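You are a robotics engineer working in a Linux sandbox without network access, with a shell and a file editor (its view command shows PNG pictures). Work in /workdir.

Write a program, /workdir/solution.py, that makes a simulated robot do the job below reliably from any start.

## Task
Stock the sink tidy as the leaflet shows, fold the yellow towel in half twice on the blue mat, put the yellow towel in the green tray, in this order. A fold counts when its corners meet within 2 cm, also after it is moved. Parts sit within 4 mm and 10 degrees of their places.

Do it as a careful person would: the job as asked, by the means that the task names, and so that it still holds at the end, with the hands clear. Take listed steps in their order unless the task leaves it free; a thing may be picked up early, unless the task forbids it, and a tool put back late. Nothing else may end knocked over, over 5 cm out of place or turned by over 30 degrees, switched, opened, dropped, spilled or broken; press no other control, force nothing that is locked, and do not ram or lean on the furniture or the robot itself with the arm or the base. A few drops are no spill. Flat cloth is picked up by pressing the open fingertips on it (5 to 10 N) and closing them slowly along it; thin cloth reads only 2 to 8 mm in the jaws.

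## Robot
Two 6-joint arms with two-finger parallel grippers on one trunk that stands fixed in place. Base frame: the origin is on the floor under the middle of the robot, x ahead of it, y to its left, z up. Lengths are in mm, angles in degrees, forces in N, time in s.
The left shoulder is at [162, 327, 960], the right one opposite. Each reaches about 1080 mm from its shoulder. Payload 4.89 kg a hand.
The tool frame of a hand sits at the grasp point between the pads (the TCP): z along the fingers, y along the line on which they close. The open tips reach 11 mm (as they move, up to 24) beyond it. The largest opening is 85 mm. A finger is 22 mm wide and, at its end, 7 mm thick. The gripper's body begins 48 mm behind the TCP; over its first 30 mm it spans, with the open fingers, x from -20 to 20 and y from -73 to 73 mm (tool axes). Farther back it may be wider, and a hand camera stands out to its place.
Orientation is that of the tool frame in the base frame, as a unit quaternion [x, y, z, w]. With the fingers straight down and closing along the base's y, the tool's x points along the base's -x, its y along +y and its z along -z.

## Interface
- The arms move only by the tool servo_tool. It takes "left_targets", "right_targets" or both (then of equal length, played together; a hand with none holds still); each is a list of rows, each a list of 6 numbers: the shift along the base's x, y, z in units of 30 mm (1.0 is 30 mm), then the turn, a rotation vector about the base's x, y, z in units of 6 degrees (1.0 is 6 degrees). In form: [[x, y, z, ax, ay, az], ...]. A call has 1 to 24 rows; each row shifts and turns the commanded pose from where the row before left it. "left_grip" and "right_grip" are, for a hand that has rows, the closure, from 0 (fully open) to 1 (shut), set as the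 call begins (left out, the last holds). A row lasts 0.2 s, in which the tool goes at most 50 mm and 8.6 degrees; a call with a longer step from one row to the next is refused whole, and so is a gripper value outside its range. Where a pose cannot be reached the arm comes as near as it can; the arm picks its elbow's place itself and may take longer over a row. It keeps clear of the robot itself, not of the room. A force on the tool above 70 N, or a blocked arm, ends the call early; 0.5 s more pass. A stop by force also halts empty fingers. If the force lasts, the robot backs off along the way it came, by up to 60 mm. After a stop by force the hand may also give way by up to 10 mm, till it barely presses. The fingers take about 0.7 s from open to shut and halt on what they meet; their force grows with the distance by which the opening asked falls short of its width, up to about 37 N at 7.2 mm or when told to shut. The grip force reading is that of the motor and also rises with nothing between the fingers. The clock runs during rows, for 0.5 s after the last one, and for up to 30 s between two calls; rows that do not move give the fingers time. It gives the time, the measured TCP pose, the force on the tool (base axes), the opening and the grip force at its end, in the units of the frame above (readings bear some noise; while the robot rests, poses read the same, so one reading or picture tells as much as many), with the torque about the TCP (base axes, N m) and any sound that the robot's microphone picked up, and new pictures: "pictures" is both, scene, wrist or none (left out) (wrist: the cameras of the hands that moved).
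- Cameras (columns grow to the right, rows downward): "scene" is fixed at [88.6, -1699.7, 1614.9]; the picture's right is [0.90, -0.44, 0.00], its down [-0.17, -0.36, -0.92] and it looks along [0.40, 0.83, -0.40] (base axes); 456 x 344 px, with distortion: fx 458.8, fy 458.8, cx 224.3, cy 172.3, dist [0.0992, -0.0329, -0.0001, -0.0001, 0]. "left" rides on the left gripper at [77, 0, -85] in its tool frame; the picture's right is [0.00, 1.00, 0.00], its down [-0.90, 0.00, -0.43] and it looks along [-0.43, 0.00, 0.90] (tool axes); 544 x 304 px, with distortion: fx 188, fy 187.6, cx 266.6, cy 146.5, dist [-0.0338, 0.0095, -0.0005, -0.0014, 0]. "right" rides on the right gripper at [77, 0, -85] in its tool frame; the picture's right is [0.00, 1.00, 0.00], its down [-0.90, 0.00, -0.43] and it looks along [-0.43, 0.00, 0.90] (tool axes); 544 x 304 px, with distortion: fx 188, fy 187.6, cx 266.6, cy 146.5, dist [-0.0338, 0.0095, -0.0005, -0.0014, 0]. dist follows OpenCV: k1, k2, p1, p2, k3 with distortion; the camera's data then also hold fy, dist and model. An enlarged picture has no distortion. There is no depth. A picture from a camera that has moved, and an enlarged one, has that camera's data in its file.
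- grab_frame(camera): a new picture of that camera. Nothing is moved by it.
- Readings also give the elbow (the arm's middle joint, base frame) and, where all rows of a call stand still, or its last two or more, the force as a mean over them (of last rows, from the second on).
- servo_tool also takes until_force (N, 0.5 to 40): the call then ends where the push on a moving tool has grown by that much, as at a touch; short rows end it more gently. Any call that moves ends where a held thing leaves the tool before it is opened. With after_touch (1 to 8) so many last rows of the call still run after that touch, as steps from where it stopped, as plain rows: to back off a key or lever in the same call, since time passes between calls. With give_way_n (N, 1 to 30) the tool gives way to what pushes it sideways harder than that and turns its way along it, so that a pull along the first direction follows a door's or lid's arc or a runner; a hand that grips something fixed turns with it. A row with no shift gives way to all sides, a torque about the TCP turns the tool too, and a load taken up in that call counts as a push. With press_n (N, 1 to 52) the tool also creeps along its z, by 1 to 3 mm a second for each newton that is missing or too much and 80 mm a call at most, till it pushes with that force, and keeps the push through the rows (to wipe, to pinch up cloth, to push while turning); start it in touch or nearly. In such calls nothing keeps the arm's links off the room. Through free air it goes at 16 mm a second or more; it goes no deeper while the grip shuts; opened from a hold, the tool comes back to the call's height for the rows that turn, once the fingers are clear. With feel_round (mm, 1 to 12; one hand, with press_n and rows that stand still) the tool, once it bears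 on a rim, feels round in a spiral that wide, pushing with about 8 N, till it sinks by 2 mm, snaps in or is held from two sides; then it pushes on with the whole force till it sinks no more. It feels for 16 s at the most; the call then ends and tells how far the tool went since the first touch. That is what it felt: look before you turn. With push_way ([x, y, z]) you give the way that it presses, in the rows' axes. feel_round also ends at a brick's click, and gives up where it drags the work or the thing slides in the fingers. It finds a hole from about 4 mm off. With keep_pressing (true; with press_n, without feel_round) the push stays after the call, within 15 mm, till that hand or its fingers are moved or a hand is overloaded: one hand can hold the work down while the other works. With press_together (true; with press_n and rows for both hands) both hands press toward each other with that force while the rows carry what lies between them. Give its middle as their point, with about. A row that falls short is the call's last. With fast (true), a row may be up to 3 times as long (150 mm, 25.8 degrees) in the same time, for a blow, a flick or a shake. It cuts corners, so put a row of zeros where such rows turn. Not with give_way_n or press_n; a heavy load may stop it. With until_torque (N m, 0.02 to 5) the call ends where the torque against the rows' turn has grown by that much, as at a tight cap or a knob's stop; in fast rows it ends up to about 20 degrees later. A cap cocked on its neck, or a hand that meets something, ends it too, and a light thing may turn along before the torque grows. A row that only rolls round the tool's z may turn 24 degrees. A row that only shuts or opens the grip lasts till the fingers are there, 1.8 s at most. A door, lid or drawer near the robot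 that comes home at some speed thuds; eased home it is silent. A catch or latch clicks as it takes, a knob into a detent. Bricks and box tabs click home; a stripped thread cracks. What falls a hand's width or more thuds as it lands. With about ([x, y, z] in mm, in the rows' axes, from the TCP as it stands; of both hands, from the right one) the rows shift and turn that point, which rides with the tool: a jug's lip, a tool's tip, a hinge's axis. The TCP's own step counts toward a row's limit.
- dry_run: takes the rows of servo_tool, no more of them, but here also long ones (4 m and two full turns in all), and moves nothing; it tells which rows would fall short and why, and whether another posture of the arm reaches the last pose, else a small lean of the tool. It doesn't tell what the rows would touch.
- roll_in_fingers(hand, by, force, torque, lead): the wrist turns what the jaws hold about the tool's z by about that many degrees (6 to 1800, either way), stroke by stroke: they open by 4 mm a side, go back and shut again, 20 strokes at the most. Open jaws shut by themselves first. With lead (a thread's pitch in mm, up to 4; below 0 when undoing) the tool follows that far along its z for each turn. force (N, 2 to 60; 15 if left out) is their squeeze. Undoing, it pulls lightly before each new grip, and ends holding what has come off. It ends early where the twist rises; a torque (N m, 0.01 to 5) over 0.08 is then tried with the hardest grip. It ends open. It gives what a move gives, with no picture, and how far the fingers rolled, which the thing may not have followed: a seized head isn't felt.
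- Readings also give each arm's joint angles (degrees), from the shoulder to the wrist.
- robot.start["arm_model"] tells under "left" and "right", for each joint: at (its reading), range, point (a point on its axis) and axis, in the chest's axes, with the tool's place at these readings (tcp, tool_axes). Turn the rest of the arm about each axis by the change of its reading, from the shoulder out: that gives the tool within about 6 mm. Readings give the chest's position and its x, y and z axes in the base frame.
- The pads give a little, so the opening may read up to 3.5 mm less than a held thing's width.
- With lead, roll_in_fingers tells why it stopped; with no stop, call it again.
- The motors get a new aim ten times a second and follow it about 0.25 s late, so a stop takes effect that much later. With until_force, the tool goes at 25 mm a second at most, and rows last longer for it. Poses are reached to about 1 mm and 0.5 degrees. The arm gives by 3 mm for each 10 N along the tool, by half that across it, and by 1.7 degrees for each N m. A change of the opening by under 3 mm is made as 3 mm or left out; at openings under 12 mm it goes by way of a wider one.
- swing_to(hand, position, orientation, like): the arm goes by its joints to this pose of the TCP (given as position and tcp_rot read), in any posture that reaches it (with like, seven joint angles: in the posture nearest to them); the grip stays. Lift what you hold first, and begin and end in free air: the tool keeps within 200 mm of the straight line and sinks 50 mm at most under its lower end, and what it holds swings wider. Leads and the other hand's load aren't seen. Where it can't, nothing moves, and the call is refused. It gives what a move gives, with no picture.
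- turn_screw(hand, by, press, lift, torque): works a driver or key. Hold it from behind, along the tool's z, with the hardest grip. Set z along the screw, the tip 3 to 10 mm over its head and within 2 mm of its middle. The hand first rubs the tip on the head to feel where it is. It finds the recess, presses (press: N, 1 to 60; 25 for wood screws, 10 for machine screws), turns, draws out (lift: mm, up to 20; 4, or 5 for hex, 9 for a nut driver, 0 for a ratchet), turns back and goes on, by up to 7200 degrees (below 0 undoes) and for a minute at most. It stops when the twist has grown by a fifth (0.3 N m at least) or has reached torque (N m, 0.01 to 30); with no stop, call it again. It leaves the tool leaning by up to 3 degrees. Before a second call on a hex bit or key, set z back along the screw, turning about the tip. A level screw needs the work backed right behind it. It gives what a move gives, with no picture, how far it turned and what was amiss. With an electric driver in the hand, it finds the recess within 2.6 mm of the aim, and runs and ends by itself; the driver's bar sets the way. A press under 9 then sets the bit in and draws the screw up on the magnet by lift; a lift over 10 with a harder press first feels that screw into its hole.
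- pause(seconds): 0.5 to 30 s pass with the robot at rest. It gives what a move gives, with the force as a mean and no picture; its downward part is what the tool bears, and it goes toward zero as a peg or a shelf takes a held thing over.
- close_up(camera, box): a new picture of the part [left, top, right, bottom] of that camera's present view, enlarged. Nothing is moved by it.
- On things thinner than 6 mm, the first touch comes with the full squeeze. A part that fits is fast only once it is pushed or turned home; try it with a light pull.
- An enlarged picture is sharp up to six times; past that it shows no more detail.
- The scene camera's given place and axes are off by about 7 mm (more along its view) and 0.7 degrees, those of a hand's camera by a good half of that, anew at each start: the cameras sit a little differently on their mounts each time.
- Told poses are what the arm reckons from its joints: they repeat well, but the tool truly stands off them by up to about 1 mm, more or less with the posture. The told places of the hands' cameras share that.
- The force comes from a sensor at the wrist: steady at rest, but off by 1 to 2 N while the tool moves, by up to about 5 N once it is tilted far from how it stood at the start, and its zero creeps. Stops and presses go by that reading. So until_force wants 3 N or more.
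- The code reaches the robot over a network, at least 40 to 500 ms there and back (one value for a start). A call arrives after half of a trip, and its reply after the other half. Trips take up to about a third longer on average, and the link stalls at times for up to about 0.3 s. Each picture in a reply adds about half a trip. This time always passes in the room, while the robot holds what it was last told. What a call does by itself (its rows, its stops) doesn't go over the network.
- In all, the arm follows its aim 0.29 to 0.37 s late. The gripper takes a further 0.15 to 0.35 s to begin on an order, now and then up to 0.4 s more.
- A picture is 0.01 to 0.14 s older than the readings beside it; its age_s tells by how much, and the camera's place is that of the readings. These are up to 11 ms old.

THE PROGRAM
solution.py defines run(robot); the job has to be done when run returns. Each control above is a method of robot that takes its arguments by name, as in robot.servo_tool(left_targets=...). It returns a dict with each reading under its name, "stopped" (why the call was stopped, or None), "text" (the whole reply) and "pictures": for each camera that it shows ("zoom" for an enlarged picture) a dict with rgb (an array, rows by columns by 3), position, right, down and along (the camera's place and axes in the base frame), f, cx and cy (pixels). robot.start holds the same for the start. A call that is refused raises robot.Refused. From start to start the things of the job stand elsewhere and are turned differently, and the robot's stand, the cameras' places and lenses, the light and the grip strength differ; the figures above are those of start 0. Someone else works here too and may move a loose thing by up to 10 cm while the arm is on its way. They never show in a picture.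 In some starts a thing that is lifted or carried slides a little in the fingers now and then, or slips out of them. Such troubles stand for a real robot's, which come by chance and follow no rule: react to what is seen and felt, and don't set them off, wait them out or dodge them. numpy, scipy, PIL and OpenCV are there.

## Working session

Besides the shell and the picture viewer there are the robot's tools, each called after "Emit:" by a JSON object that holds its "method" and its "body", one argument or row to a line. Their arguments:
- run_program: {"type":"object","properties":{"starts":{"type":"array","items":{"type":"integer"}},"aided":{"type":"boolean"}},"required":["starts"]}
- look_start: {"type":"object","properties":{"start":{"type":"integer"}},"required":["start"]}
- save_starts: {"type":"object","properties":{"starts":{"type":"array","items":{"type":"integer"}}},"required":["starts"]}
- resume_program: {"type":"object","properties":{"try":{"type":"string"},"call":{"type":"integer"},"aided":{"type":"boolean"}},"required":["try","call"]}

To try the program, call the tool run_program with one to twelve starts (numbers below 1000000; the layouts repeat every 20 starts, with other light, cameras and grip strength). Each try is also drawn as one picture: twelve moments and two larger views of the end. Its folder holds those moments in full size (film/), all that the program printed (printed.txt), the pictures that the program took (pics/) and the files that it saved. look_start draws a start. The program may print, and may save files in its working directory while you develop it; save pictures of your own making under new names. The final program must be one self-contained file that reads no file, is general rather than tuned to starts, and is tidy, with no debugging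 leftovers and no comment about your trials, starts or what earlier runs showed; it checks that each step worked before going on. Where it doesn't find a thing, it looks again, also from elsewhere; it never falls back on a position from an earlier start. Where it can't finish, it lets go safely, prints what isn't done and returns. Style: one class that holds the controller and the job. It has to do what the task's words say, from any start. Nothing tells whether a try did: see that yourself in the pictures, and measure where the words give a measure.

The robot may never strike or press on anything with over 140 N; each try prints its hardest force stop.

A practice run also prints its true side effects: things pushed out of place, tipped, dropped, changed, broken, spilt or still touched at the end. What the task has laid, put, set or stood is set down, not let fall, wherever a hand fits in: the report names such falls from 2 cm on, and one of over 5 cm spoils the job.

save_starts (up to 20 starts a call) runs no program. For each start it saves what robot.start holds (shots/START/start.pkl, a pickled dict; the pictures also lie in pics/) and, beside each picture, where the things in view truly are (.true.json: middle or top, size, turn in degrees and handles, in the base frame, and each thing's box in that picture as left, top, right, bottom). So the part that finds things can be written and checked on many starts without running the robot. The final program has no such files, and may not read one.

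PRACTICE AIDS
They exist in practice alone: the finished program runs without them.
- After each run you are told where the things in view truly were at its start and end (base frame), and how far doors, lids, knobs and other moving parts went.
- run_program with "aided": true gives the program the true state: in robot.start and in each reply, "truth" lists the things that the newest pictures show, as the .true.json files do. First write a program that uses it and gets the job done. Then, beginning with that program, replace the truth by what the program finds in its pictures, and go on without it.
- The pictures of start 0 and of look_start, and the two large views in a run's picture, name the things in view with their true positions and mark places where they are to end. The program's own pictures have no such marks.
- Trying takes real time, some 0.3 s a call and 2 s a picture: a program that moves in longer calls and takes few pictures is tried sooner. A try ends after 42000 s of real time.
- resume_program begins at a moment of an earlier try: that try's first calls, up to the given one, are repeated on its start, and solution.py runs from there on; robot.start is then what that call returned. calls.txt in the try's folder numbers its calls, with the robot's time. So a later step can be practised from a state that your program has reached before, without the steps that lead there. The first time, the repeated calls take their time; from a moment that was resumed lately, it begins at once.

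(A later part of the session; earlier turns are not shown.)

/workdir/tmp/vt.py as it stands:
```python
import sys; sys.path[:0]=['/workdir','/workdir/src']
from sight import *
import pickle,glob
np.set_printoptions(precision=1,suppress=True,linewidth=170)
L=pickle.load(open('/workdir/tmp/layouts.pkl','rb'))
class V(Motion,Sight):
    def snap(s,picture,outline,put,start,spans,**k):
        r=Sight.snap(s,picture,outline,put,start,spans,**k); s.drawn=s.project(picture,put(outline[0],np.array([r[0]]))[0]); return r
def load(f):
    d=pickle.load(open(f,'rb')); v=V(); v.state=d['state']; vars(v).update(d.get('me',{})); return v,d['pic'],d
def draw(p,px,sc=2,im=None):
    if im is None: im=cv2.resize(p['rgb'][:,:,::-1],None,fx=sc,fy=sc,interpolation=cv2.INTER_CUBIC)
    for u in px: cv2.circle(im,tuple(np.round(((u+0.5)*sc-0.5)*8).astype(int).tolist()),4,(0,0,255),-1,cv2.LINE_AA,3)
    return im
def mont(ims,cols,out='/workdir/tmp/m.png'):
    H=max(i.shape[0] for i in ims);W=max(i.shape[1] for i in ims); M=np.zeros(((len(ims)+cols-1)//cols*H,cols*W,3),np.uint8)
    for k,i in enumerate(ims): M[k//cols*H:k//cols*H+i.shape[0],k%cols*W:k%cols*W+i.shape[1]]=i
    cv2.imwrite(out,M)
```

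```bash
cd /workdir && cat src/motion.py && cat src/cloth.py && cat tmp/c1.py
```

```text
import numpy as np
from scipy.spatial.transform import Rotation as Rot

HANDS = ("left", "right")
SIDE = {"left": 1, "right": -1}
OTHER = {"left": "right", "right": "left"}
TABLE = 740.0
TIP = 24.0
DOWN = Rot.from_quat([0, 1, 0, 0])
STILL = [[0.0] * 6]
UP = np.array([0.0, 0.0, 1.0])


class Trouble(Exception):
    """A step did not go as planned."""


class Motion:
    # A pose is [x, y, z, yaw, lean x, lean y]: the place of the shut fingertips, the turn of the hand about
    # the vertical, and the angles by which the fingers point away from straight down.

    @staticmethod
    def heading(angle):
        return np.array([np.cos(np.radians(angle)), np.sin(np.radians(angle))])

    @staticmethod
    def bearing(v):
        return float(np.degrees(np.arctan2(v[1], v[0])))

    @staticmethod
    def unit(v):
        return np.asarray(v, float) / np.linalg.norm(v)

    @staticmethod
    def pose(xy, z, yaw=0.0, lean=(0.0, 0.0)):
        return np.array([xy[0], xy[1], z, yaw, lean[0], lean[1]], float)

    @staticmethod
    def rotation(q):
        q = np.asarray(q)
        zero = np.zeros_like(q[..., 3])
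        lean = Rot.from_rotvec(np.stack([q[..., 5], -q[..., 4], zero], -1), degrees=True)
        return lean * Rot.from_rotvec(np.stack([zero, zero, q[..., 3]], -1), degrees=True) * DOWN

    def where(self, hand):
        rot = Rot.from_quat(self.state[hand + "_tcp_rot"])
        z = rot.apply(UP)
        lean = z[:2] / max(1e-9, np.hypot(*z[:2])) * np.degrees(np.arccos(np.clip(-z[2], -1, 1)))
        yaw = (self.rotation([0, 0, 0, 0, *lean]) * DOWN.inv()).inv() * rot * DOWN.inv()
        joints = self.state[hand + "_joint angles"]
        rough = (joints[6] - joints[0]) * SIDE[hand]
        yaw = rough + (yaw.as_rotvec(degrees=True)[2] - rough + 180) % 360 - 180
        return np.r_[self.state[hand + "_position"] + TIP * z, yaw, lean]

    def arm(self, hand, poses, gap):
        """Balls (centres, radii) that cover the arm at each pose, and how far it is from full stretch."""
        poses = np.atleast_2d(poses)
        axes = self.rotation(poses).as_matrix()
        z, side = axes[:, :, 2], SIDE[hand]
        tcp = poses[:, :3] - TIP * z
        base = np.array([60.0, 420.0 * side, 960.0])
        wrist = tcp - 242 * z
        reach = np.maximum(np.hypot(*(wrist - base)[:, :2].T), 140)
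        turn = np.arctan2(*(wrist - base)[:, 1::-1].T) + side * np.arcsin(134 / reach)
        ahead = np.c_[np.cos(turn), np.sin(turn), 0 * turn]
        across = np.cross(UP, ahead)
        inward = -side * across
        link = np.cross(z, across)
        link /= np.linalg.norm(link, axis=1)[:, None]
        joint = wrist - 100 * link - 134 * inward
        span = np.linalg.norm(joint - base, axis=1)
        along = (joint - base) / span[:, None]
        short = np.clip(span, 60, 816)
        part = (425 ** 2 - 392 ** 2 + short ** 2) / (2 * short)
        elbow = base + along * part[:, None] + np.cross(along, across) * np.sqrt(np.maximum(425 ** 2 - part ** 2, 0))[:, None]
        half = gap / 2
        body = [(0, s * y, back, r) for s in (1, -1) for y, back, r in
                ((half + 5, 5, 12), (half + 9, -20, 14), (half * 0.55 + 28, -52, 21), (32, -80, 21))]
        body += [(0, 0, -85, 34), (0, 0, -120, 40), (0, 0, -160, 42), (0, 0, -200, 42), (0, 0, -242, 44),
                 (0, 0, -265, 42), (77, 0, -95, 27), (50, 0, -115, 22)]
        body = np.array(body, float)
        balls = [tcp[:, None] + np.einsum("nij,kj->nki", axes, body[:, :3])]
        radii = list(body[:, 3])
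        for start, end, count, radius in ((wrist - 120 * link, wrist - 40 * link, 3, 43),
                                          (joint - 15 * inward, joint + 90 * inward, 3, 43),
                                          (joint, elbow, 9, 44), (elbow, elbow + 140 * inward, 3, 62),
                                          (elbow + 138 * inward, base + 138 * inward, 7, 56)):
            balls.append(start[:, None] + (end - start)[:, None] * np.linspace(0, 1, count)[:, None])
            radii += [radius] * count
        twist = np.abs(poses[:, 3] - np.degrees(turn))
        return np.concatenate(balls, 1), np.array(radii), np.minimum(817 - span, 3 * (175 - twist))

    def room(self, hand, poses, gap):
        """The least distance, at each pose, of the arm from the room's things, and from the end of its reach."""
        balls, radii, slack = self.arm(hand, poses, gap)
        balls, radii = balls[:, :-10], radii[:-10]
        free = (balls[:, :, 2] - radii - TABLE)[:, [2, 3, *range(6, len(radii))]].min(1)
        return np.minimum(free, (self.distance(balls) - radii).min(1)), slack

    def distance(self, points):
        """How far points are from the things on the table."""
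        least = np.full(points.shape[:-1], 999.0)
        for centre, angle, size, top in self.blocks.values():
            c, s = self.heading(angle)
            d = points[..., :2] - centre
            out = np.stack([np.abs(d @ [c, s]) - size[0] / 2, np.abs(d @ [-s, c]) - size[1] / 2, points[..., 2] - top], -1)
            least = np.minimum(least, np.linalg.norm(np.maximum(out, 0), axis=-1) + np.minimum(out.max(-1), 0))
        return least

    def apart(self, left, right, gap):
        """The least distance between the arms for each pair of poses."""
        a, radii, _ = self.arm("left", left, gap)
        b = self.arm("right", right, gap)[0]
        square = (a * a).sum(-1)[:, :, None] + (b * b).sum(-1)[:, None] - 2 * a @ b.transpose(0, 2, 1)
        return (np.sqrt(np.maximum(square, 0)) - radii[:, None] - radii).min((1, 2))

    def servo(self, **order):
        reply = self.robot.servo_tool(**order)
        self.state.update(reply)
        return reply

    def spread(self, ways, step, turn=8.2):
        """The poses, row by row, that lead the hands through their waypoints together."""
        rows = {hand: [self.where(hand)] for hand in ways}
        for goals in zip(*ways.values()):
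            count = 1.0
            for hand, goal in zip(ways, goals):
                fine = np.linspace(rows[hand][-1], goal, 9)
                rots = self.rotation(fine)
                shifts = np.linalg.norm(np.diff(fine[:, :3] - TIP * rots.apply(UP), axis=0), axis=1)
                angles = np.degrees((rots[1:] * rots[:-1].inv()).magnitude())
                count = max(count, 8 * shifts.max() / step, 8 * angles.max() / turn)
            count = int(np.ceil(count))
            for hand, goal in zip(ways, goals):
                rows[hand] += list(np.linspace(rows[hand][-1], goal, count + 1)[1:])
        return {hand: np.array(poses) for hand, poses in rows.items()}

    def move(self, ways, step=46, gap=None, rest=0, **options):
        """Leads each hand through its waypoints. Returns why the move was stopped, or None."""
        rows = {}
        for hand, poses in self.spread(ways, step).items():
            rots = self.rotation(poses)
            shifts = np.diff(poses[:, :3] - TIP * rots.apply(UP), axis=0) / 30
            turns = (rots[1:] * rots[:-1].inv()).as_rotvec(degrees=True) / 6
            rows[hand] = np.c_[shifts, turns].tolist() + STILL * rest
        total = len(rows[hand])
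        size = int(np.ceil(total / np.ceil(total / 24)))
        for first in range(0, total, size):
            order = {hand + "_targets": rows[hand][first:first + size] for hand in ways}
            if gap is not None:
                order.update({hand + "_grip": max(0.0, 1 - gap / 85) for hand in ways})
            stopped = self.servo(**order, **options)["stopped"]
            if stopped:
                return stopped
        if max(np.linalg.norm((self.where(hand) - ways[hand][-1])[:3]) for hand in ways) > 15:
            return "fell short"
        return None

    def fit(self, wishes, gap=0.0):
        """For {hand: (pose, way to lean)}: the poses with the least added lean that are in reach and clear."""
        amounts = np.arange(-36.0, 64, 4)
        options, costs = {}, {}
        for hand in HANDS:
            if hand not in wishes:
                options[hand], costs[hand] = self.where(hand)[None], np.zeros(1)
                continue
            q, way = wishes[hand]
            if way is None:
                way = self.unit(q[:2] - [60, 420 * SIDE[hand]])
            poses = q + np.outer(amounts, [0, 0, 0, 0, *way])
            free, slack = self.room(hand, poses, gap)
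            cost = np.abs(amounts) + 4 * np.maximum(0, 22 - slack) + 4 * np.maximum(0, 14 - free)
            best = np.argsort(cost)[:12]
            options[hand], costs[hand] = poses[best], cost[best]
        i, j = np.indices((len(costs["left"]), len(costs["right"]))).reshape(2, -1)
        apart = self.apart(options["left"][i], options["right"][j], gap)
        k = np.argmin(costs["left"][i] + costs["right"][j] + 4 * np.maximum(0, 20 - apart))
        chosen = {"left": options["left"][i[k]], "right": options["right"][j[k]]}
        return {hand: chosen[hand] for hand in wishes}

    def follow(self, wishes, **options):
        """Moves through a list of wishes as fit takes them."""
        steps = [self.fit(wish, options.get("gap") or 0.0) for wish in wishes]
        return self.move({hand: [step[hand] for step in steps] for hand in steps[0]}, **options)

    def travel(self, hand, goal, gap, least=0.0):
        """Takes an empty hand up, over the things on the table and down to a pose."""
        now = self.where(hand)
        top = max(now[2], goal[2], least)
        for z in top + np.arange(0, 260, 20):
            over = [np.r_[q[:2], z, q[3:]] for q in np.linspace(now, goal, 5)]
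            if self.room(hand, np.linspace(over[0], over[-1], 20), gap)[0].min() > 12:
                break
        over = [q if self.arm(hand, q, gap)[2][0] > 8 else self.fit({hand: (q, None)}, gap)[hand] for q in over]
        if np.abs(np.diff(np.array(over)[:, 4:], 2, axis=0)).max() < 1e-6:
            over = over[::4]
        way = [q for q, before in zip(over + [goal], [now] + over) if np.abs(q - before).max() > 1] or [goal]
        self.must(self.move({hand: way}, gap=gap, rest=1))

    @staticmethod
    def must(stopped):
        if stopped:
            raise Trouble("a move ended early: " + stopped)

    def park(self, hand):
        """Takes an empty hand out of the way."""
        self.travel(hand, self.pose((430, 470 * SIDE[hand]), 1090), self.state[hand + "_finger_gap"])

    def jaws(self, hands, gap, rows=1):
        order = {hand + "_targets": STILL * rows for hand in hands}
        self.servo(**order, **{hand + "_grip": max(0.0, 1 - gap / 85) for hand in hands})
from sight import *

WIDTH, LENGTH = 290.0, 392.0


class Cloth:
    def top_view(self, picture, middle, half, z=TABLE + 2):
        """The mat about a spot as seen from above, a pixel a millimetre: how surely each point shows the towel,
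        shows the bare table, and shows one of the towel's white lines."""
        steps = np.arange(-half, half + 1.0)
        grid = np.dstack([*np.meshgrid(middle[0] + steps, middle[1] + steps), np.full((len(steps), len(steps)), z)])
        pixels = self.project(picture, grid)
        rgb = self.sample(picture["rgb"] * self.gains[picture["hand"]], pixels) + 6
        clear = self.sample(picture["clear"], pixels) > 0.99
        warmth = (rgb[..., 0] - rgb[..., 2]) / (rgb[..., 0] + rgb[..., 2])
        yellow = (self.sample(self.tint(picture, ["yellow"]), pixels) > 0.5).astype(np.uint8)
        yellow = cv2.morphologyEx(yellow, cv2.MORPH_OPEN, np.ones((3, 3)))
        near = cv2.morphologyEx(yellow, cv2.MORPH_CLOSE, cv2.getStructuringElement(cv2.MORPH_ELLIPSE, (21, 21))) > 0
        towel = clear & ((yellow > 0) | near & (warmth > 0.02))
        full = cv2.dilate(warmth * yellow, np.ones((13, 13)))
        stripe = np.clip(2.5 * (1 - warmth / np.maximum(full, 0.1)) - 0.5, 0, 1) * towel
        return np.dstack([towel, clear & ~towel, stripe]).astype(np.float32)

    def find_corners(self, picture, middle, half):
        """The towel's corners that lie flat and free on the table, best first, as (score, [x, y, yaw]). The towel
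        lies anticlockwise from the edge that runs along yaw. A corner shows a plain square within two lines."""
        layers = self.top_view(picture, middle, half)
        towel, bare, stripe = cv2.split(cv2.GaussianBlur(layers, (0, 0), 1.0))
        share = cv2.filter2D(layers[..., 0], -1, cv2.getStructuringElement(cv2.MORPH_ELLIPSE, (37, 37)) / 1030)
        run = np.arange(3.0, 32, 2)
        square = np.stack(np.meshgrid(run[1:9], run[1:9]), -1).reshape(-1, 2)

        def mean(layer, points, places):
            return self.sample(layer, self.placed(np.c_[points, 0 * points[:, 0]], places)[..., :2]).mean(1)

        def beside(off):
            return np.c_[run, off + 0 * run], np.c_[off + 0 * run, run]

        found = []
        for contour in cv2.findContours(layers[..., 0].astype(np.uint8), cv2.RETR_EXTERNAL, cv2.CHAIN_APPROX_NONE)[0]:
            rim = contour[:, 0]
            shares = share[rim[:, 1], rim[:, 0]]
            lowest = np.min([np.roll(shares, k) for k in range(-8, 9)], 0)
            for k in np.flatnonzero((shares == lowest) & (shares < 0.4) & (len(rim) > 150)):
                place = np.r_[rim[k], self.bearing(rim[(k + 20) % len(rim)] + rim[k - 20] - 2.0 * rim[k]) - 45]
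                for span in (6, 2, 0.7):
                    steps = np.linspace(-span, span, 7)
                    tries = place + np.stack(np.meshgrid(steps, steps, 2.5 * steps), -1).reshape(-1, 3)
                    fits = mean(towel, np.vstack(beside(1.5)), tries) + mean(bare, np.vstack(beside(-1.5)), tries) - 1
                    place = tries[np.argmax(fits)]
                lines = np.max([[mean(stripe, line, place)[0] for line in beside(off)] for off in range(25, 35)], 0)
                faults = 3 * mean(stripe, square, place)[0] + 1 - mean(bare, np.vstack(beside(-8)), place)[0]
                found.append((fits.max() + lines.mean() / 2 + lines.min() / 2 - faults, place + [*(middle - half), 0]))
        return sorted(found, key=lambda corner: -corner[0])
from vt import *
from cloth import *
class W(V,Cloth): pass
def loadc(f):
    d=pickle.load(open(f,'rb')); v=W(); v.state=d['state']; v.gains={h:np.ones(3,np.float32) for h in HANDS}; v.mounts={h:(np.zeros(4),0) for h in HANDS}; vars(v).update(d.get('me',{})); p=d['pic']
    if 'clear' not in p:
        h=min(HANDS,key=lambda h:np.linalg.norm(np.subtract(v.state[h+'_position'],p['position'])))
        class R:
            def grab_frame(s,camera): return {'pictures':{camera:d['pic']}}
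        v.robot=R(); p=v.look(h); v.balance(p)
    T=[t for t in d['truth'] or [] if t['name']=='yellow towel']
    return v,p,np.array(T[0]['own_corners']) if T else None
if __name__=='__main__':
  rows=[]
  for f in sorted(glob.glob('/workdir/runs/022_start*/*trail*.pkl')+glob.glob('/workdir/runs/015_start*/*_heap*.pkl')+glob.glob('/workdir/runs/015_start*/*_W[lr].pkl')+glob.glob('/workdir/runs/015_start*/*_traill.pkl')+glob.glob('/workdir/runs/015_start*/*_rg?.pkl')):
    v,p,C=loadc(f)
    if C is None or not (C[:,2]<790).any(): continue
    low=C[C[:,2]<790]; m=(low[:,:2].min(0)+low[:,:2].max(0))/2
    for r in v.find_corners(p,m,200):
        d=np.linalg.norm(C[:,:2]-r[-1][:2],axis=1); i=d.argmin(); rows.append((f,i,d[i],C[i,2],*r))
  pickle.dump(rows,open('/workdir/tmp/corners.pkl','wb'))
  good=[r for r in rows if r[2]<11 and r[3]<747]; bad=sorted([r for r in rows if not(r[2]<11 and r[3]<747)],key=lambda r:-r[4])
  print('true trail',sorted([round(float(r[4]),2) for r in good if '022' in r[0]]))
  print('true other',sorted([round(float(r[4]),2) for r in good if '022' not in r[0]]))
  for r in bad[:16]: print(r[0][-24:-4],r[1],round(r[2]),r[3],round(float(r[4]),2))
  ims=[]
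  for r in bad[:12]+sorted([r for r in good if '022' in r[0]],key=lambda r:-r[4])[:24]:
    v,p,C=loadc(r[0]); g=np.arange(-25,75,0.5); G=np.stack([*np.meshgrid(g,g),742+0*np.meshgrid(g,g)[0]],-1).reshape(-1,3)
    im=v.sample(p['rgb'],v.project(p,v.placed(G,r[5]).reshape(200,200,3)))[:,:,::-1].copy(); cv2.putText(im,f'{r[4]:.2f} c{r[1]} {r[2]:.0f} +{r[3]-741:.0f}',(2,14),0,0.5,(0,0,255),1); ims.append(im)
  mont(ims,6)
```

```bash
cd /workdir && cat src/sight.py
```

```text
import cv2
from motion import *

# Colours as the hand cameras show them; several for one name cover shade and glare.
COLOURS = {
    "mat": [(105, 122, 130), (110, 140, 165), (62, 72, 72), (200, 220, 232)],
    "brown": [(108, 63, 43), (48, 27, 19), (165, 100, 72), (130, 92, 80)],
    "white": [(165, 146, 122), (95, 85, 72), (235, 228, 212), (190, 184, 175)],
    "wood": [(180, 128, 74), (120, 82, 46), (240, 190, 125)],
    "yellow": [(185, 145, 28), (110, 82, 10), (250, 222, 75)],
    "green": [(58, 115, 52), (28, 52, 18), (100, 150, 95)],
    "moss": [(56, 79, 59), (32, 46, 35), (100, 125, 100)],
    "blue": [(50, 75, 115), (28, 36, 55)],
    "pink": [(240, 150, 128), (165, 92, 78), (254, 195, 172), (225, 180, 168)],
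    "black": [(34, 30, 28), (58, 56, 56)],
}
# The parts in the leaflet's order: colours, the ratio of width to length if it is a block, the profile
# (height, radius or half length), the height of the fingertips and the width in the grip, and its socket's
# place along the tidy and rim height.
PARTS = {
    "bottle": (("green", "white"), None, [(2, 22), (38, 22), (68, 22), (86, 22), (104, 11), (120, 11), (120, 3), (128, 3)], 62, 44, 109.6, 37),
    "brush": (("wood",), None, [(0, 24.5), (22, 24.5), (23.5, 26), (30, 25), (33, 11), (43, 13), (49, 16.5), (61, 16)], 19, 49, 46.3, 21),
    "stopper": (("black",), None, [(1, 15.5), (10, 18), (10, 7), (32, 7)], 18, 14, -12.1, 21),
    "block": (("moss", "blue"), 2 / 3, [(0, 24), (41, 24)], 14.5, 48, -64.0, 22),
    "soap": (("pink",), 1 / 2, [(2, 23.5), (38, 23.5)], 19, 48, -115.0, 22),
}
FOOT = TABLE + 4
SEAT = FOOT + 7


class Sight:
    @staticmethod
    def project(picture, points):
        """The pixels at which a picture shows points."""
        seen = (np.asarray(points, float) - picture["position"]) @ np.c_[picture["right"], picture["down"], picture["along"]]
        depth = np.maximum(seen[..., 2], 1.0)
        x, y = seen[..., 0] / depth, seen[..., 1] / depth
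        if picture.get("dist") is not None:
            k1, k2, p1, p2, k3 = picture["dist"]
            r2 = np.minimum(x * x + y * y, 4.0)
            gain = 1 + r2 * (k1 + r2 * (k2 + r2 * k3))
            x, y = x * gain + 2 * p1 * x * y + p2 * (r2 + 2 * x * x), y * gain + p1 * (r2 + 2 * y * y) + 2 * p2 * x * y
        return np.stack([picture["f"] * x + picture["cx"], picture.get("fy", picture["f"]) * y + picture["cy"]], -1)

    @staticmethod
    def sample(image, pixels, border=cv2.BORDER_CONSTANT):
        """An image's values at an array (rows, columns, 2) of pixels."""
        return cv2.remap(image, np.clip(pixels, -9999, 9999).astype(np.float32), None, cv2.INTER_LINEAR, borderMode=border)

    @staticmethod
    def lines(*strokes, pitch=2.0):
        """Points along strokes (lists of corners), and the stroke's direction at each."""
        points, ways = [], []
        for stroke in strokes:
            stroke = np.asarray(stroke, float)
            for a, b in zip(stroke, stroke[1:]):
                length = max(np.linalg.norm(b - a), 1e-6)
                count = max(1, round(length / pitch))
                points += list(a + np.outer((np.arange(count) + 0.5) / count, b - a))
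                ways += [(b - a) / length] * count
        return np.array(points), np.array(ways)

    @staticmethod
    def placed(points, places):
        """A thing's own points in the base frame, for each of its places [x, y, yaw]."""
        places = np.atleast_2d(places)
        c, s = np.cos(np.radians(places[:, 2:3])), np.sin(np.radians(places[:, 2:3]))
        x, y, z = np.asarray(points, float).T
        return np.stack([places[:, :1] + c * x - s * y, places[:, 1:2] + s * x + c * y, 0 * c + z], -1)

    def contrast(self, picture, outline, put, tries, blur):
        """How well an outline (points, directions) lies on a picture's edges, seen with a blur of so many mm.
        put(points, tries) places the points for each row of parameters."""
        points, ways = outline
        pixels = self.project(picture, put(points, tries))
        middle = tries[[len(tries) // 2]]
        along = self.project(picture, put(points + ways, middle))[0] - self.project(picture, put(points, middle))[0]
        lengths = np.maximum(np.linalg.norm(along, axis=1), 1e-6)
        reach = max(1.0, blur * np.median(lengths))
        normals = reach * along[:, ::-1] * [1, -1] / lengths[:, None]
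        soft = cv2.GaussianBlur(np.log(picture["rgb"].astype(np.float32) + 12), (0, 0), max(0.8, reach / 2))
        a, b = (self.sample(soft, pixels + side * normals, cv2.BORDER_REPLICATE) for side in (1, -1))
        return ((np.sqrt(np.linalg.norm(a - b, axis=-1) + 0.03) - 0.33) * self.sample(picture["clear"], pixels)).mean(1)

    def snap(self, picture, outline, put, start, spans):
        """The parameters within about `spans` of `start` that lay an outline best on the edges, and its contrast."""
        steps = [np.linspace(-span, span, 7) if span else [0.0] for span in spans]
        grid = np.stack(np.meshgrid(*steps), -1).reshape(-1, len(spans))
        best = np.array(start, float)
        for shrink in 0.5 ** np.arange(int(np.log2(spans[0] / 0.2)) + 1):
            tries = best + grid * shrink
            scores = self.contrast(picture, outline, put, tries, spans[0] * shrink / 4)
            best = tries[np.argmax(scores)]
        return best, scores.max()

    def calibrate(self, hand):
        """Finds how the camera sits off its given place by where it shows the pads of the open fingers."""
        rot, tcp = self.tool(hand)
        inner = self.state[hand + "_finger_gap"] / 2 + 0.2
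        strokes = []
        for y, thick in ((inner, 6.15), (-inner, -6.15)):
            strokes += [[(-11.35, y, -22), (-11.35, y, 4)], [(-5, y, 10.8), (5, y, 10.8)],
                        [(11.35, y + thick, -22), (11.35, y + thick, 4)]]
            strokes += [[(10, y + 0.25 * thick, 8.15), (10, y + 0.85 * thick, 8.15)]] * 5
        outline = self.lines(*strokes, pitch=1.0)
        picture = self.look(hand, rot.apply([(15, 58, 20), (15, -58, 20), (0, 0, -45)]) + tcp, raw=True)

        def put(points, tries):
            seen = rot.apply(points) + tcp - picture["position"] - rot.apply(tries[:, :3])[:, None]
            return picture["position"] + seen - np.radians(tries[:, 3, None, None]) * np.cross(picture["along"], seen)

        rough, _ = self.snap(picture, outline, put, np.zeros(4), (11, 11, 11, 0))
        fit = self.snap(picture, outline, put, rough, (2, 2, 2, 1))
        self.mounts[hand] = max(self.mounts[hand], fit, key=lambda mount: mount[1])

    def tool(self, hand):
        return Rot.from_quat(self.state[hand + "_tcp_rot"]), np.array(self.state[hand + "_position"])

    def look(self, hand, points=None, raw=False):
        """A picture of that hand's camera, enlarged to show the points, with the camera's true place."""
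        rot, tcp = self.tool(hand)
        if points is None:
            picture = self.robot.grab_frame(camera=hand)["pictures"][hand]
        else:
            lens = self.robot.start["pictures"][hand]
            then = Rot.from_quat(self.robot.start[hand + "_tcp_rot"]) * rot.inv()
            pixels = self.project(lens, then.apply(np.asarray(points) - tcp) + self.robot.start[hand + "_position"])
            limit = lens["rgb"].shape[1::-1]
            low = np.clip(pixels.min(0) - 4, 0, np.subtract(limit, 30))
            high = np.clip(pixels.max(0) + 4, low + 30, limit)
            picture = self.robot.close_up(camera=hand, box=[int(v) for v in (*low, *high)])["pictures"]["zoom"]
        mount = np.zeros(4) if raw else self.mounts[hand][0]
        roll = Rot.from_rotvec(np.multiply(picture["along"], mount[3]), degrees=True)
        picture = dict(picture, position=picture["position"] + rot.apply(mount[:3]), hand=hand,
                       right=roll.apply(picture["right"]), down=roll.apply(picture["down"]),
                       clear=np.ones(picture["rgb"].shape[:2], np.float32))
        half = self.state[hand + "_finger_gap"] / 2
        tip = TIP + 1 - 13 * (half / 42.5) ** 2
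        finger = [(12, half - 1, half + 8, tip), (14, half - 1, half + 19, tip - 12), (22, half - 1, half + 45, -45)]
        for side, levels in () if raw else ((1, finger), (-1, finger), (1, [(25, -85, 85, -38), (25, -85, 85, -65)])):
            corners = [(i * x, side * y, z) for x, *ys, z in levels for y in ys for i in (1, -1)]
            self.hide(picture, rot.apply(corners) + tcp)
        return picture

    def hide(self, picture, corners):
        """Marks the part of a picture that a body with these corners covers."""
        cv2.fillConvexPoly(picture["clear"], cv2.convexHull(self.project(picture, corners).astype(np.int32)), 0.0)

    @staticmethod
    def shares(rgb):
        """For each colour's name, how surely each pixel has it."""
        def features(colour):
            level = np.log(np.asarray(colour, np.float32) + 10)
            return np.stack([1.5 * (level[..., 0] - level[..., 1]), level[..., 2] - level[..., 1], 0.25 * level.mean(-1)], -1)

        seen = features(cv2.GaussianBlur(rgb, (0, 0), 0.8))
        off = np.array([np.min([((seen - features(c)) ** 2).sum(-1) for c in shades], 0) for shades in COLOURS.values()])
        weights = np.exp(-(off - off.min(0)) / 0.008)
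        return dict(zip(COLOURS, (weights / weights.sum(0)).astype(np.float32)))

    def tint(self, picture, names):
        if "shares" not in picture:
            picture["shares"] = self.shares(picture["rgb"] * self.gains[picture["hand"]])
        return picture["clear"] * sum(picture["shares"][name] for name in names)

    def balance(self, picture):
        """Takes a camera's colour cast from how it shows the mat."""
        mat = picture["rgb"][self.tint(picture, ["mat"]) > 0.8]
        if len(mat) > 5000:
            gains = COLOURS["mat"][0] / np.median(mat, 0)
            self.gains[picture["hand"]] = (gains / gains.mean()).astype(np.float32)
            del picture["shares"]

    @staticmethod
    def ring(z, radius, ratio=None, middle=0.0):
        """The corners of a level circle, or of a rectangle that lies across the x axis."""
        if ratio:
            return np.array([(middle + i * ratio * radius, j * radius, z) for i, j in ((1, 1), (1, -1), (-1, -1), (-1, 1), (1, 1))])
        angles = np.linspace(0, 2 * np.pi, 25)
        return np.c_[middle + radius * np.cos(angles), radius * np.sin(angles), z + 0 * angles]

    def search(self, picture, colours, inside, outside, near, reach, turns, least=1.0):
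        """The place [x, y, yaw] on the mat about `near` where points `inside` show the colours and those `outside`
        don't. The share `least` of them should be in view."""
        layers = np.dstack([cv2.GaussianBlur(self.tint(picture, colours), (0, 0), 1.5), picture["clear"]])
        steps = np.arange(-reach, reach + 1, 4.0)
        best, score = None, -np.inf
        for turn in turns:
            tries = near + np.stack(np.meshgrid(steps, steps, [turn]), -1).reshape(-1, 3)
            a, b = (self.sample(layers, self.project(picture, self.placed(points, tries))).mean(1) for points in (inside, outside))
            scores = a[:, 0] / np.maximum(a[:, 1], least) - b[:, 0] / np.maximum(b[:, 1], 0.2)
            scores[np.abs((tries[:, :2] - self.origin) @ self.back - 205) > 215] = -1
            if scores.max() > score:
                best, score = tries[np.argmax(scores)], scores.max()
        return best, score

    def part_outline(self, name, place, eye, foot):
        """Those edges of a part that are seen from `eye`, in the part's own frame."""
        ratio, profile = PARTS[name][1:3]
        eye = Rot.from_euler("z", -place[2], degrees=True).apply(eye - [*place[:2], 0])
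        strokes = [self.ring(foot + z, r, ratio) for z, r in profile]
        if ratio:
            strokes += list(np.stack(strokes, 1)[:4])
        else:
            across = self.unit([eye[1], -eye[0], 0])
            strokes += [[side * r * across + [0, 0, foot + z] for z, r in profile] for side in (1, -1)]
        points, ways = self.lines(*strokes, pitch=2.5)
        rays = points + np.linspace(0.004, 0.6, 120)[:, None, None] * (eye - points)
        x, y, z = np.abs(rays).transpose(2, 0, 1)
        out = np.maximum(x / ratio, y) if ratio else np.hypot(x, y)
        seen = (out > np.interp(z - foot, *np.transpose(profile), right=-1) - 0.3).all(0)
        return points[seen], ways[seen]

    def find_part(self, picture, name, near, reach, foot=FOOT):
        """The place [x, y, yaw] of an upright part, or None."""
        colours, ratio, profile = PARTS[name][:3]
        wide = max(r for _, r in profile)
        top = max(z for z, r in profile if r == wide)
        levels = (12, 78) if name == "bottle" else (top,)
        inside = np.vstack([self.ring(foot + z, wide * k, ratio)[:-1:1 if ratio else 3] for z in levels for k in (0.5, 0.85)])
        outside = self.lines(*[self.ring(foot + z, wide + 9, ratio) for z in levels], pitch=9)[0][::1 if ratio else 2]
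        turns = np.arange(-80, 91, 10) if ratio and reach > 20 else [0]
        place, score = self.search(picture, colours[:1], inside, outside, near, reach, turns)
        for span in (8, 2):
            outline = self.part_outline(name, place, picture["position"], foot)
            place, contrast = self.snap(picture, outline, self.placed, place, (span, span, 1.5 * span if ratio else 0))
        return place if score + contrast > (0.5 if name == "bottle" else 0.7) else None

    def tidy_outline(self):
        strokes = [self.ring(FOOT + 5, 34, 141 / 34)]
        for _, ratio, profile, _, _, middle, rim in PARTS.values():
            wide = max(r for _, r in profile)
            for extra in (1.4, 4.7):
                strokes.append(self.ring(FOOT + rim, wide + extra, ratio and (wide * ratio + extra) / (wide + extra), middle))
        return self.lines(*strokes, pitch=3)

    def find_tidy(self, picture, near):
        """The place [x, y, yaw] of the tidy, with its x towards the bottle's socket, or None."""
        inside = np.array([(x, y, FOOT + 5) for x in np.linspace(-132, 132, 12) for y in (-28, 28)])
        outside = self.lines(self.ring(FOOT + 5, 42, 3.55), pitch=24)[0]
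        place, score = self.search(picture, ("white",), inside, outside, near, 150, np.arange(-88, 90, 4), 0.8)
        outline = self.tidy_outline()
        along, across, turn = (a.reshape(-1, 1) for a in np.meshgrid(np.arange(-110, 111, 2), np.arange(-6, 7, 2), [-1.5, 0, 1.5]))
        shifts = np.c_[along * self.heading(place[2]) + across * self.heading(place[2] + 90), turn]
        fits = []
        for flip in (0, 180):
            tries = place + shifts + [0, 0, flip]
            rough = tries[np.argmax(self.contrast(picture, outline, self.placed, tries, 1.2))]
            fits.append(self.snap(picture, outline, self.placed, rough, (3, 3, 1.5)))
        place, contrast = max(fits, key=lambda fit: fit[1])
        return place if score > 0.3 and contrast > 0.15 else None

    def view(self, hand, spot, height, yaw, gap=85.0):
        """Points a hand's camera at a spot on the table, with the fingertips about so high above it."""
        leans = np.arange(-24.0, 60, 4)[:, None] * self.unit(np.subtract(spot[:2], [60, 420 * SIDE[hand]]))
        poses = np.c_[np.tile([*spot[:2], TABLE + height, yaw], (len(leans), 1)), leans]
        rots = self.rotation(poses)
        eye, ray = rots.apply([77, 0, -109]), rots.apply([-0.258, 0, 0.966])
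        poses[:, :2] -= eye[:, :2] + ray[:, :2] * ((height + eye[:, 2]) / np.maximum(-ray[:, 2], 0.3))[:, None]
        free, slack = self.room(hand, poses, gap)
        other = np.tile(self.where(OTHER[hand]), (len(poses), 1))
        apart = self.apart(*((poses, other) if hand == "left" else (other, poses)), gap)
        cost = np.degrees(np.arccos(-ray[:, 2])) + np.linalg.norm(leans, axis=1)
        cost += 4 * np.maximum(0, 20 - np.min([free, slack, apart], 0))
        self.travel(hand, poses[np.argmin(cost)], gap)

    def survey(self):
        """Looks over the table from high up and maps its colours. Finds the mat and the two trays on it."""
        cell, corner = 4.0, np.array([100.0, -1100.0])
        grid = np.dstack([*np.meshgrid(np.arange(330) * cell + corner[0], np.arange(520) * cell + corner[1]),
                          np.full((520, 330), TABLE)])
        names = (["mat"], ["green", "moss"], ["brown", "pink"])
        total, weight = np.zeros((*grid.shape[:2], len(names) + 1)), np.zeros((*grid.shape[:2], 1))
        self.move({hand: [np.r_[self.where(hand)[:2], 1120, self.where(hand)[3:]]] for hand in HANDS}, gap=85)
        for count, (x, y, lean) in enumerate(((530, -50, -10), (660, -50, 18), (640, 200, 10), (640, -300, 10))):
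            self.move({hand: [self.pose((x, y + 250 * SIDE[hand]), 1130, 0, (lean, 0))] for hand in HANDS}, rest=1)
            for hand in HANDS:
                if count == 0:
                    self.calibrate(hand)
                picture = self.look(hand)
                self.balance(picture)
                layers = np.dstack([self.tint(picture, colours) for colours in names] + [picture["rgb"].mean(-1, np.float32)])
                pixels = self.project(picture, grid)
                share = (self.sample(picture["clear"], pixels) / np.linalg.norm((grid - picture["position"]) / 500, axis=-1) ** 4)[..., None]
                total += share * self.sample(layers, pixels)
                weight += share
            mat, green, brown, light = np.moveaxis(total / np.maximum(weight, 1e-9), -1, 0)
            box = self.patch(mat > 0.5, grid, 1500, join=True)
            if count == 0 or box is None:
                continue
            middle, angle, (long, wide) = box
            along, across = self.heading(angle), self.heading(angle + 90)
            u, v = (grid[..., :2] - middle) @ along, (grid[..., :2] - middle) @ across
            on_mat = (np.abs(u) < long / 2 + 10) & (np.abs(v) < wide / 2 + 10)
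            trays = [self.patch(cv2.dilate(colour * on_mat, np.ones((2, 2))) > 0.5, grid, 500) for colour in (green, brown)]
            if all(trays):
                break
        else:
            raise Trouble("the mat with its two trays was not found")
        beyond = [light[(np.abs(u) < long / 2) & (np.abs(side * v - wide / 2 - 130) < 80) & (weight[..., 0] > 0)] for side in (1, -1)]
        side = middle @ across if abs(middle @ across) > 400 else np.median(beyond[0]) - np.median(beyond[1])
        self.back = across * np.sign(side)
        self.aside = np.array([-self.back[1], self.back[0]])
        self.origin = middle - self.back * wide / 2
        for k, (depth, height) in enumerate(((425, 60), (450, 120), (480, 190), (510, 270))):
            self.blocks[k] = (self.origin + self.back * (depth + 150), self.bearing(self.back), (300, 1200), TABLE + height)
        self.blocks["green tray"] = (*trays[0], TABLE + 28)
        self.blocks["brown tray"] = (*trays[1], TABLE + 12)

    @staticmethod
    def patch(mask, grid, least, join=False):
        """The rectangle (middle, direction, size) round a map's largest patch, or round all that are large."""
        mask = cv2.morphologyEx(mask.astype(np.uint8), cv2.MORPH_OPEN, np.ones((3, 3)))
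        _, labels, stats, _ = cv2.connectedComponentsWithStats(mask)
        areas = np.r_[0, stats[1:, cv2.CC_STAT_AREA]]
        if areas.max() < least:
            return None
        chosen = areas >= (areas.max() / 20 if join else areas.max())
        middle, size, angle = cv2.minAreaRect(grid[chosen[labels]][:, :2].astype(np.float32))
        return np.array(middle), angle + 90 * (size[1] > size[0]), (max(size), min(size))
```

```bash
cd /workdir && cat src/tidy.py && cat dev5.py && cat solution.py
```

```text
from sight import *


class Tidy:
    def socket(self, name):
        return np.r_[self.tidy[:2] + PARTS[name][5] * self.heading(self.tidy[2]), self.tidy[2]]

    def note_part(self, name, place, foot=FOOT):
        ratio, profile = PARTS[name][1:3]
        wide = 2 * max(r for _, r in profile)
        self.parts[name] = place
        self.blocks[name] = (place[:2], place[2], (wide * (ratio or 0.9), wide * (1 if ratio else 0.9)), foot + profile[-1][0])

    def note_tidy(self, place):
        self.tidy = place
        self.blocks["tidy"] = (place[:2], place[2], (282, 64), FOOT + 22)
        self.blocks["tall socket"] = (self.socket("bottle")[:2], place[2], (50, 50), FOOT + 37)

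    def overview(self, hand, stocked):
        """Finds the tidy and the parts that are not yet in it."""
        middle, angle = self.blocks["brown tray"][:2]
        yaw = min((angle + 180 * k for k in range(-2, 3)), key=lambda a: abs(a - self.bearing(self.back)))
        for shift, height in ((0, 280), (-50, 350), (50, 350)):
            self.view(hand, middle + shift * self.heading(yaw), height, yaw)
            self.calibrate(hand)
            picture = self.look(hand, self.ring(FOOT, 230) + [*middle, 0])
            tidy = self.find_tidy(picture, np.r_[middle, yaw])
            if tidy is None:
                continue
            self.note_tidy(tidy)
            places = {name: self.find_part(picture, name, np.r_[middle, tidy[2]], 250) for name in PARTS if name not in stocked}
            for name, place in places.items():
                if place is not None:
                    self.note_part(name, place)
            if all(place is not None for place in places.values()):
                return
        raise Trouble("the tidy or one of its parts was not found")

    def grip_pose(self, name, place, turn, pitch, foot=FOOT):
        yaw = place[2] + turn
        q = self.pose(place, foot + PARTS[name][3] + 10 + 5 * np.sin(np.radians(pitch)), yaw, pitch * self.heading(yaw))
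        q[:3] += 10 * self.rotation(q).apply(UP)
        return q

    def plan_grip(self, name, hands):
        """The hand, its turn against the part and its pitch that best reach both the part and its socket."""
        ratio, width = PARTS[name][1], PARTS[name][4]
        self.blocks.pop(name, None)
        place, socket = self.parts[name], self.socket(name)
        place[2] = socket[2] + ((place[2] - socket[2] + 90) % 180 - 90 if ratio else 0)
        plans = []
        for hand in hands:
            for turn in range(-360, 361, 180 if ratio else 30):
                for pitch in range(0, 37, 6):
                    poses = np.array([self.grip_pose(name, spot, turn, pitch, FOOT + rise)
                                      for spot, rises in ((place, (0, 75)), (socket, (7, 75))) for rise in rises])
                    free, slack = self.room(hand, poses, width + 14)
                    cost = pitch + 3 * max(0, 15 - slack.min()) + 3 * max(0, 6 - free.min()) + abs(poses[0, 3] - self.where(hand)[3]) / 12
                    plans.append((cost + 12 * (turn % 180 > 0), hand, turn, pitch))
        self.note_part(name, place)
        return min(plans)

    def see_socket(self, name, picture):
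        """Sights the tidy anew, from close above a socket."""
        socket = self.socket(name)
        points, ways = self.tidy_outline()
        points = points - [PARTS[name][5], 0, 0]
        seen = self.sample(picture["clear"], self.project(picture, self.placed(points, socket)))[0] > 0.5
        place, contrast = self.snap(picture, (points[seen], ways[seen]), self.placed, socket, (4, 4, 0.4))
        if contrast < 0.17 or np.linalg.norm((place - socket)[:2]) > 6.5:
            raise Trouble("the tidy is no longer where it was")
        self.note_tidy(np.r_[place[:2] - PARTS[name][5] * self.heading(place[2]), place[2]])

    def close_look(self, hand, place):
        return self.look(hand, np.vstack([self.ring(z, 65) + [*place[:2], 0] for z in (FOOT, FOOT + 60)]))

    def take(self, name, hand):
        """Grips a part. Returns the turn and the pitch of the hand."""
        _, _, profile, height, width, _, _ = PARTS[name]
        opening = width + 18
        for _ in range(4):
            _, _, turn, pitch = self.plan_grip(name, [hand])
            aim = self.parts[name]
            self.travel(hand, self.grip_pose(name, aim, turn, pitch, FOOT + profile[-1][0] - height + 14), opening)
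            place = self.find_part(self.close_look(hand, aim), name, aim, 12)
            if place is None:
                raise Trouble(f"the {name} is no longer where it was")
            self.note_part(name, place)
            if np.linalg.norm((place - aim)[:2]) < 6:
                break
        else:
            raise Trouble(f"the {name} could not be sighted")
        del self.blocks[name]
        goal = self.grip_pose(name, place, turn, pitch)
        self.move({hand: [np.r_[goal[:2], self.where(hand)[2] - 8, goal[3:]]]})
        self.must(self.move({hand: [goal]}, step=5, until_force=8))
        self.jaws([hand], width - (11 if name == "block" else 7), rows=7)
        if self.state[hand + "_finger_gap"] > width + 3 or self.state[hand + "_grasp_force"] < 3:
            raise Trouble(f"the {name} was not gripped")
        return turn, pitch

    def carry(self, name, hand, turn, pitch, start, end):
        """Carries a gripped part low over the other things, from one place to above another."""
        footprint = self.lines(self.ring(0, max(r for _, r in PARTS[name][2]), PARTS[name][1]), pitch=8)[0]
        under = self.placed(footprint, np.linspace(start, end, 20))
        high = FOOT + PARTS[name][6] + 9
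        while self.distance(under + high * UP).min() < 7:
            high += 4
        self.must(self.move({hand: [self.grip_pose(name, spot, turn, pitch, high) for spot in (start, end)]}, step=25, rest=1))

    def lower(self, hand, goal):
        """Lowers a gripped part till it stands. Returns how far above its goal that is."""
        if not self.move({hand: [goal + [0, 0, 22, 0, 0, 0]]}, step=8, until_force=5):
            self.move({hand: [goal - [0, 0, 2, 0, 0, 0]]}, step=3, until_force=4)
        return self.where(hand)[2] - goal[2]

    def insert(self, name, hand, goal):
        """Lowers a part into its socket, and feels for the way in where it lands on the rim."""
        rim = PARTS[name][6] - 12
        self.move({hand: [np.r_[goal[:2], self.where(hand)[2], goal[3:]]]})
        if self.lower(hand, goal) > rim:
            self.servo(**{hand + "_targets": STILL * 3}, press_n=8, feel_round=5, push_way=[0, 0, -1])
            if self.where(hand)[2] - goal[2] > rim:
                raise Trouble(f"the {name} does not go into its socket")

    def leave(self, name, hand):
        _, _, profile, height, width, _, _ = PARTS[name]
        self.jaws([hand], width + 10)
        self.move({hand: [self.where(hand) + [0, 0, profile[-1][0] - height + 16, 0, 0, 0]]}, step=25, rest=1)

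    def put(self, name, hand, turn, pitch):
        """Sets the gripped part into its socket, or back where it stood if that fails."""
        held = self.state[hand + "_finger_gap"]
        self.carry(name, hand, turn, pitch, self.parts[name], self.socket(name))
        if self.state[hand + "_finger_gap"] < held - 3 or self.state[hand + "_grasp_force"] < 2:
            raise Trouble(f"the {name} slipped out of the fingers")
        try:
            picture = self.close_look(hand, self.socket(name))
            foot = FOOT + self.where(hand)[2] - self.grip_pose(name, self.tidy, turn, pitch)[2]
            body = np.vstack([self.ring(foot + z, r + 2, PARTS[name][1]) for z, r in PARTS[name][2]])
            self.hide(picture, self.placed(body, self.socket(name))[0])
            self.see_socket(name, picture)
            self.insert(name, hand, self.grip_pose(name, self.socket(name), turn, pitch, SEAT))
        except Trouble:
            self.carry(name, hand, turn, pitch, self.socket(name), self.parts[name])
            self.lower(hand, self.grip_pose(name, self.parts[name], turn, pitch, TABLE))
            raise
        finally:
            self.leave(name, hand)

    def seated(self, name, hand):
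        picture = self.close_look(hand, self.socket(name))
        place = self.find_part(picture, name, self.socket(name), 12, SEAT)
        return place is not None and np.linalg.norm((place - self.socket(name))[:2]) < 9

    def stock_tidy(self):
        middle = self.blocks["brown tray"][0]
        hand = "left" if self.back[0] > 0.5 or self.back[1] < 0 else "right"
        self.park(OTHER[hand])
        self.overview(hand, [])
        stocked = []
        for name in PARTS:
            for attempt in range(4):
                try:
                    if attempt:
                        self.overview(hand, stocked)
                    self.put(name, hand, *self.take(name, hand))
                    if self.seated(name, hand):
                        break
                except Trouble as trouble:
                    print(trouble)
                    self.jaws([hand], PARTS[name][4] + 18)
            else:
                raise Trouble(f"the {name} is not in the tidy")
            self.note_part(name, self.socket(name), SEAT)
            stocked.append(name)
        self.park(hand)
"""logging harness: uses truth only for printing"""
import sys; sys.path[:0]=['/workdir','/workdir/src']
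from tidy import *
import pickle,traceback
I=lambda a: np.round(a).astype(int).tolist()
R1=lambda a: np.round(a,1).tolist()
NM=dict(zip(PARTS,('small dish soap bottle','wooden palm brush','black sink stopper','blue scouring block','pink soap bar')))
class Spy:
    def __init__(s,robot,job): s.r=robot; s.job=job; s.start=robot.start; s.Refused=robot.Refused
    def __getattr__(s,k):
        def f(**a):
            r=getattr(s.r,k)(**a); s.job.calls+=1
            for t in r.get('truth') or []: s.job.T[t['name']]=t
            if r.get('truth') is not None and r.get('pictures'): s.job.truth=r['truth']
            if k=='servo_tool' and (r['stopped'] or 'feel_round' in a or 'sound' in r['text'] or 'reach' in r['text']):
                s.job.say('   !',r['t'],(r['stopped'] or '')[:70],[l[:200] for l in r['text'].split('\n') if not l.startswith(('left_','right_','t:','chest','left joints','right joints','stopped'))][:4])
            return r
        return f
class Log:
    def setup(s,robot):
        s.calls=0; s.T={}; s.k=0; s.truth=None; s.log=open('log.txt','w'); s.robot=Spy(robot,s); s.state=dict(robot.start); s.blocks={}; s.parts={}; s.mounts={h:(np.zeros(4),-1) for h in HANDS}; s.gains={h:np.ones(3,np.float32) for h in HANDS}
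    def say(s,*a): print(*a,file=s.log,flush=True)
    def look(s,hand,points=None,raw=False):
        p=super().look(hand,points,raw); s.k+=1; who=sys._getframe(1).f_code.co_name
        if who=='close_look': who=sys._getframe(2).f_code.co_name
        name=f'{s.k:03d}_{who}{hand[0]}'; p['name']=name
        pickle.dump({'pic':p,'state':{k:v for k,v in s.state.items() if k not in('pictures','arm_model')},'truth':s.truth,'me':{k:v for k,v in vars(s).items() if k in('back','aside','origin','blocks','tidy','parts','spot','gains')}},open(name+'.pkl','wb'))
        s.say(' pic',name,'call',s.calls); return p
    def move(s,ways,step=46,gap=None,**k):
        P=s.spread(ways,step); n=len(next(iter(P.values()))); g=gap if gap is not None else 30
        w=[(h[0],I([x.min() for x in s.room(h,P[h],g)])) for h in P]; ap=s.apart(*[P[h] if h in P else np.repeat(s.where(h)[None],n,0) for h in HANDS],g).min()
        r=super().move(ways,step,gap,**k); e=R1([np.linalg.norm((s.where(h)-ways[h][-1])[:3]) for h in ways])
        s.say('  mv',sys._getframe(1).f_code.co_name,s.state['t'],{h[0]:I(ways[h][-1]) for h in ways},w,'ap',round(ap),'err',e,'gap',[s.state[h+'_finger_gap'] for h in HANDS],(r or '')[:40])
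        return r
    def err(s,name,place,add=0):
        t=s.T.get(name)
        if t is None or place is None: return place if place is None else I(place)
        d=place[:2]-t['centre'][:2]; a=s.heading(s.T['white sink tidy']['yaw']+90) if 'white sink tidy' in s.T else np.array([1,0])
        return R1([d@a,d@[-a[1],a[0]],(place[2]-t['yaw']-90+90)%180-90])
    def find_part(s,picture,name,near,reach,foot=FOOT):
        r=super().find_part(picture,name,near,reach,foot); s.say('   part',name,s.err(NM[name],r),'score',round(float(s.sc),2),round(float(s.ct),2)); return r
    def find_tidy(s,*a):
        r=super().find_tidy(*a); s.say('   tidy',s.err('white sink tidy',r),'score',round(float(s.sc),2),round(float(s.ct),2)); return r
    def see_socket(s,name,picture):
        try: super().see_socket(name,picture)
        finally:
            t=s.T.get('white sink tidy'); a=s.heading(t['yaw']+90); d=s.socket(name)[:2]-t['centre'][:2]
            s.say('   socket',name,R1([d@a-PARTS[name][5],d@[-a[1],a[0]],(s.tidy[2]-t['yaw'])%180-90]),round(float(s.ct),2))
    def search(s,*a):
        r=super().search(*a); s.sc=r[1]; return r
    def survey(s):
        super().survey(); s.say('survey back',np.round(s.back,3),'origin',I(s.origin),{k:(I(v[0]),round(v[1]),I(v[2])) for k,v in s.blocks.items() if isinstance(k,str)},'')
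    def take(s,name,hand):
        r=super().take(name,hand); s.say('TOOK',name,r,s.state[hand+'_finger_gap'],s.state[hand+'_grasp_force']); return r
    def jaws(s,hands,gap,rows=1):
        super().jaws(hands,gap,rows); s.say('  jaws',gap,[(s.state[h+'_finger_gap'],s.state[h+'_grasp_force']) for h in hands])
    def bias(s):
        s.nb=getattr(s,'nb',0)+1; b=3*s.heading(s.nb*100); s.say('BIAS',R1(b)); return np.r_[b,0,0,0,0]
    def seated(s,name,hand):
        r=super().seated(name,hand); t=s.T.get(NM[name]); w=s.T.get('white sink tidy')
        if t and w:
            a=s.heading(w['yaw']+90); d=np.array(t['centre'][:2])-w['centre'][:2]; s.say('SEATED',name,r,R1([d@a-PARTS[name][5],d@[-a[1],a[0]]]),t['foot_top_z'],t['tilt'],'t',s.state['t'])
        return r
    def snap(s,*a):
        r=super().snap(*a); s.ct=r[1]; return r
    def calibrate(s,hand):
        super().calibrate(hand); s.say('   mount',hand,R1(s.mounts[hand][0]),round(float(s.mounts[hand][1]),2),round(float(s.ct),2))
import sys; sys.path.insert(0,'/workdir')
from dev5 import *
class Job(Log,Motion,Sight,Tidy): pass
def run(robot):
    j=Job(); j.setup(robot)
    try: j.survey(); j.stock_tidy()
    except Exception: j.say(traceback.format_exc()); print(traceback.format_exc()[-300:])
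```

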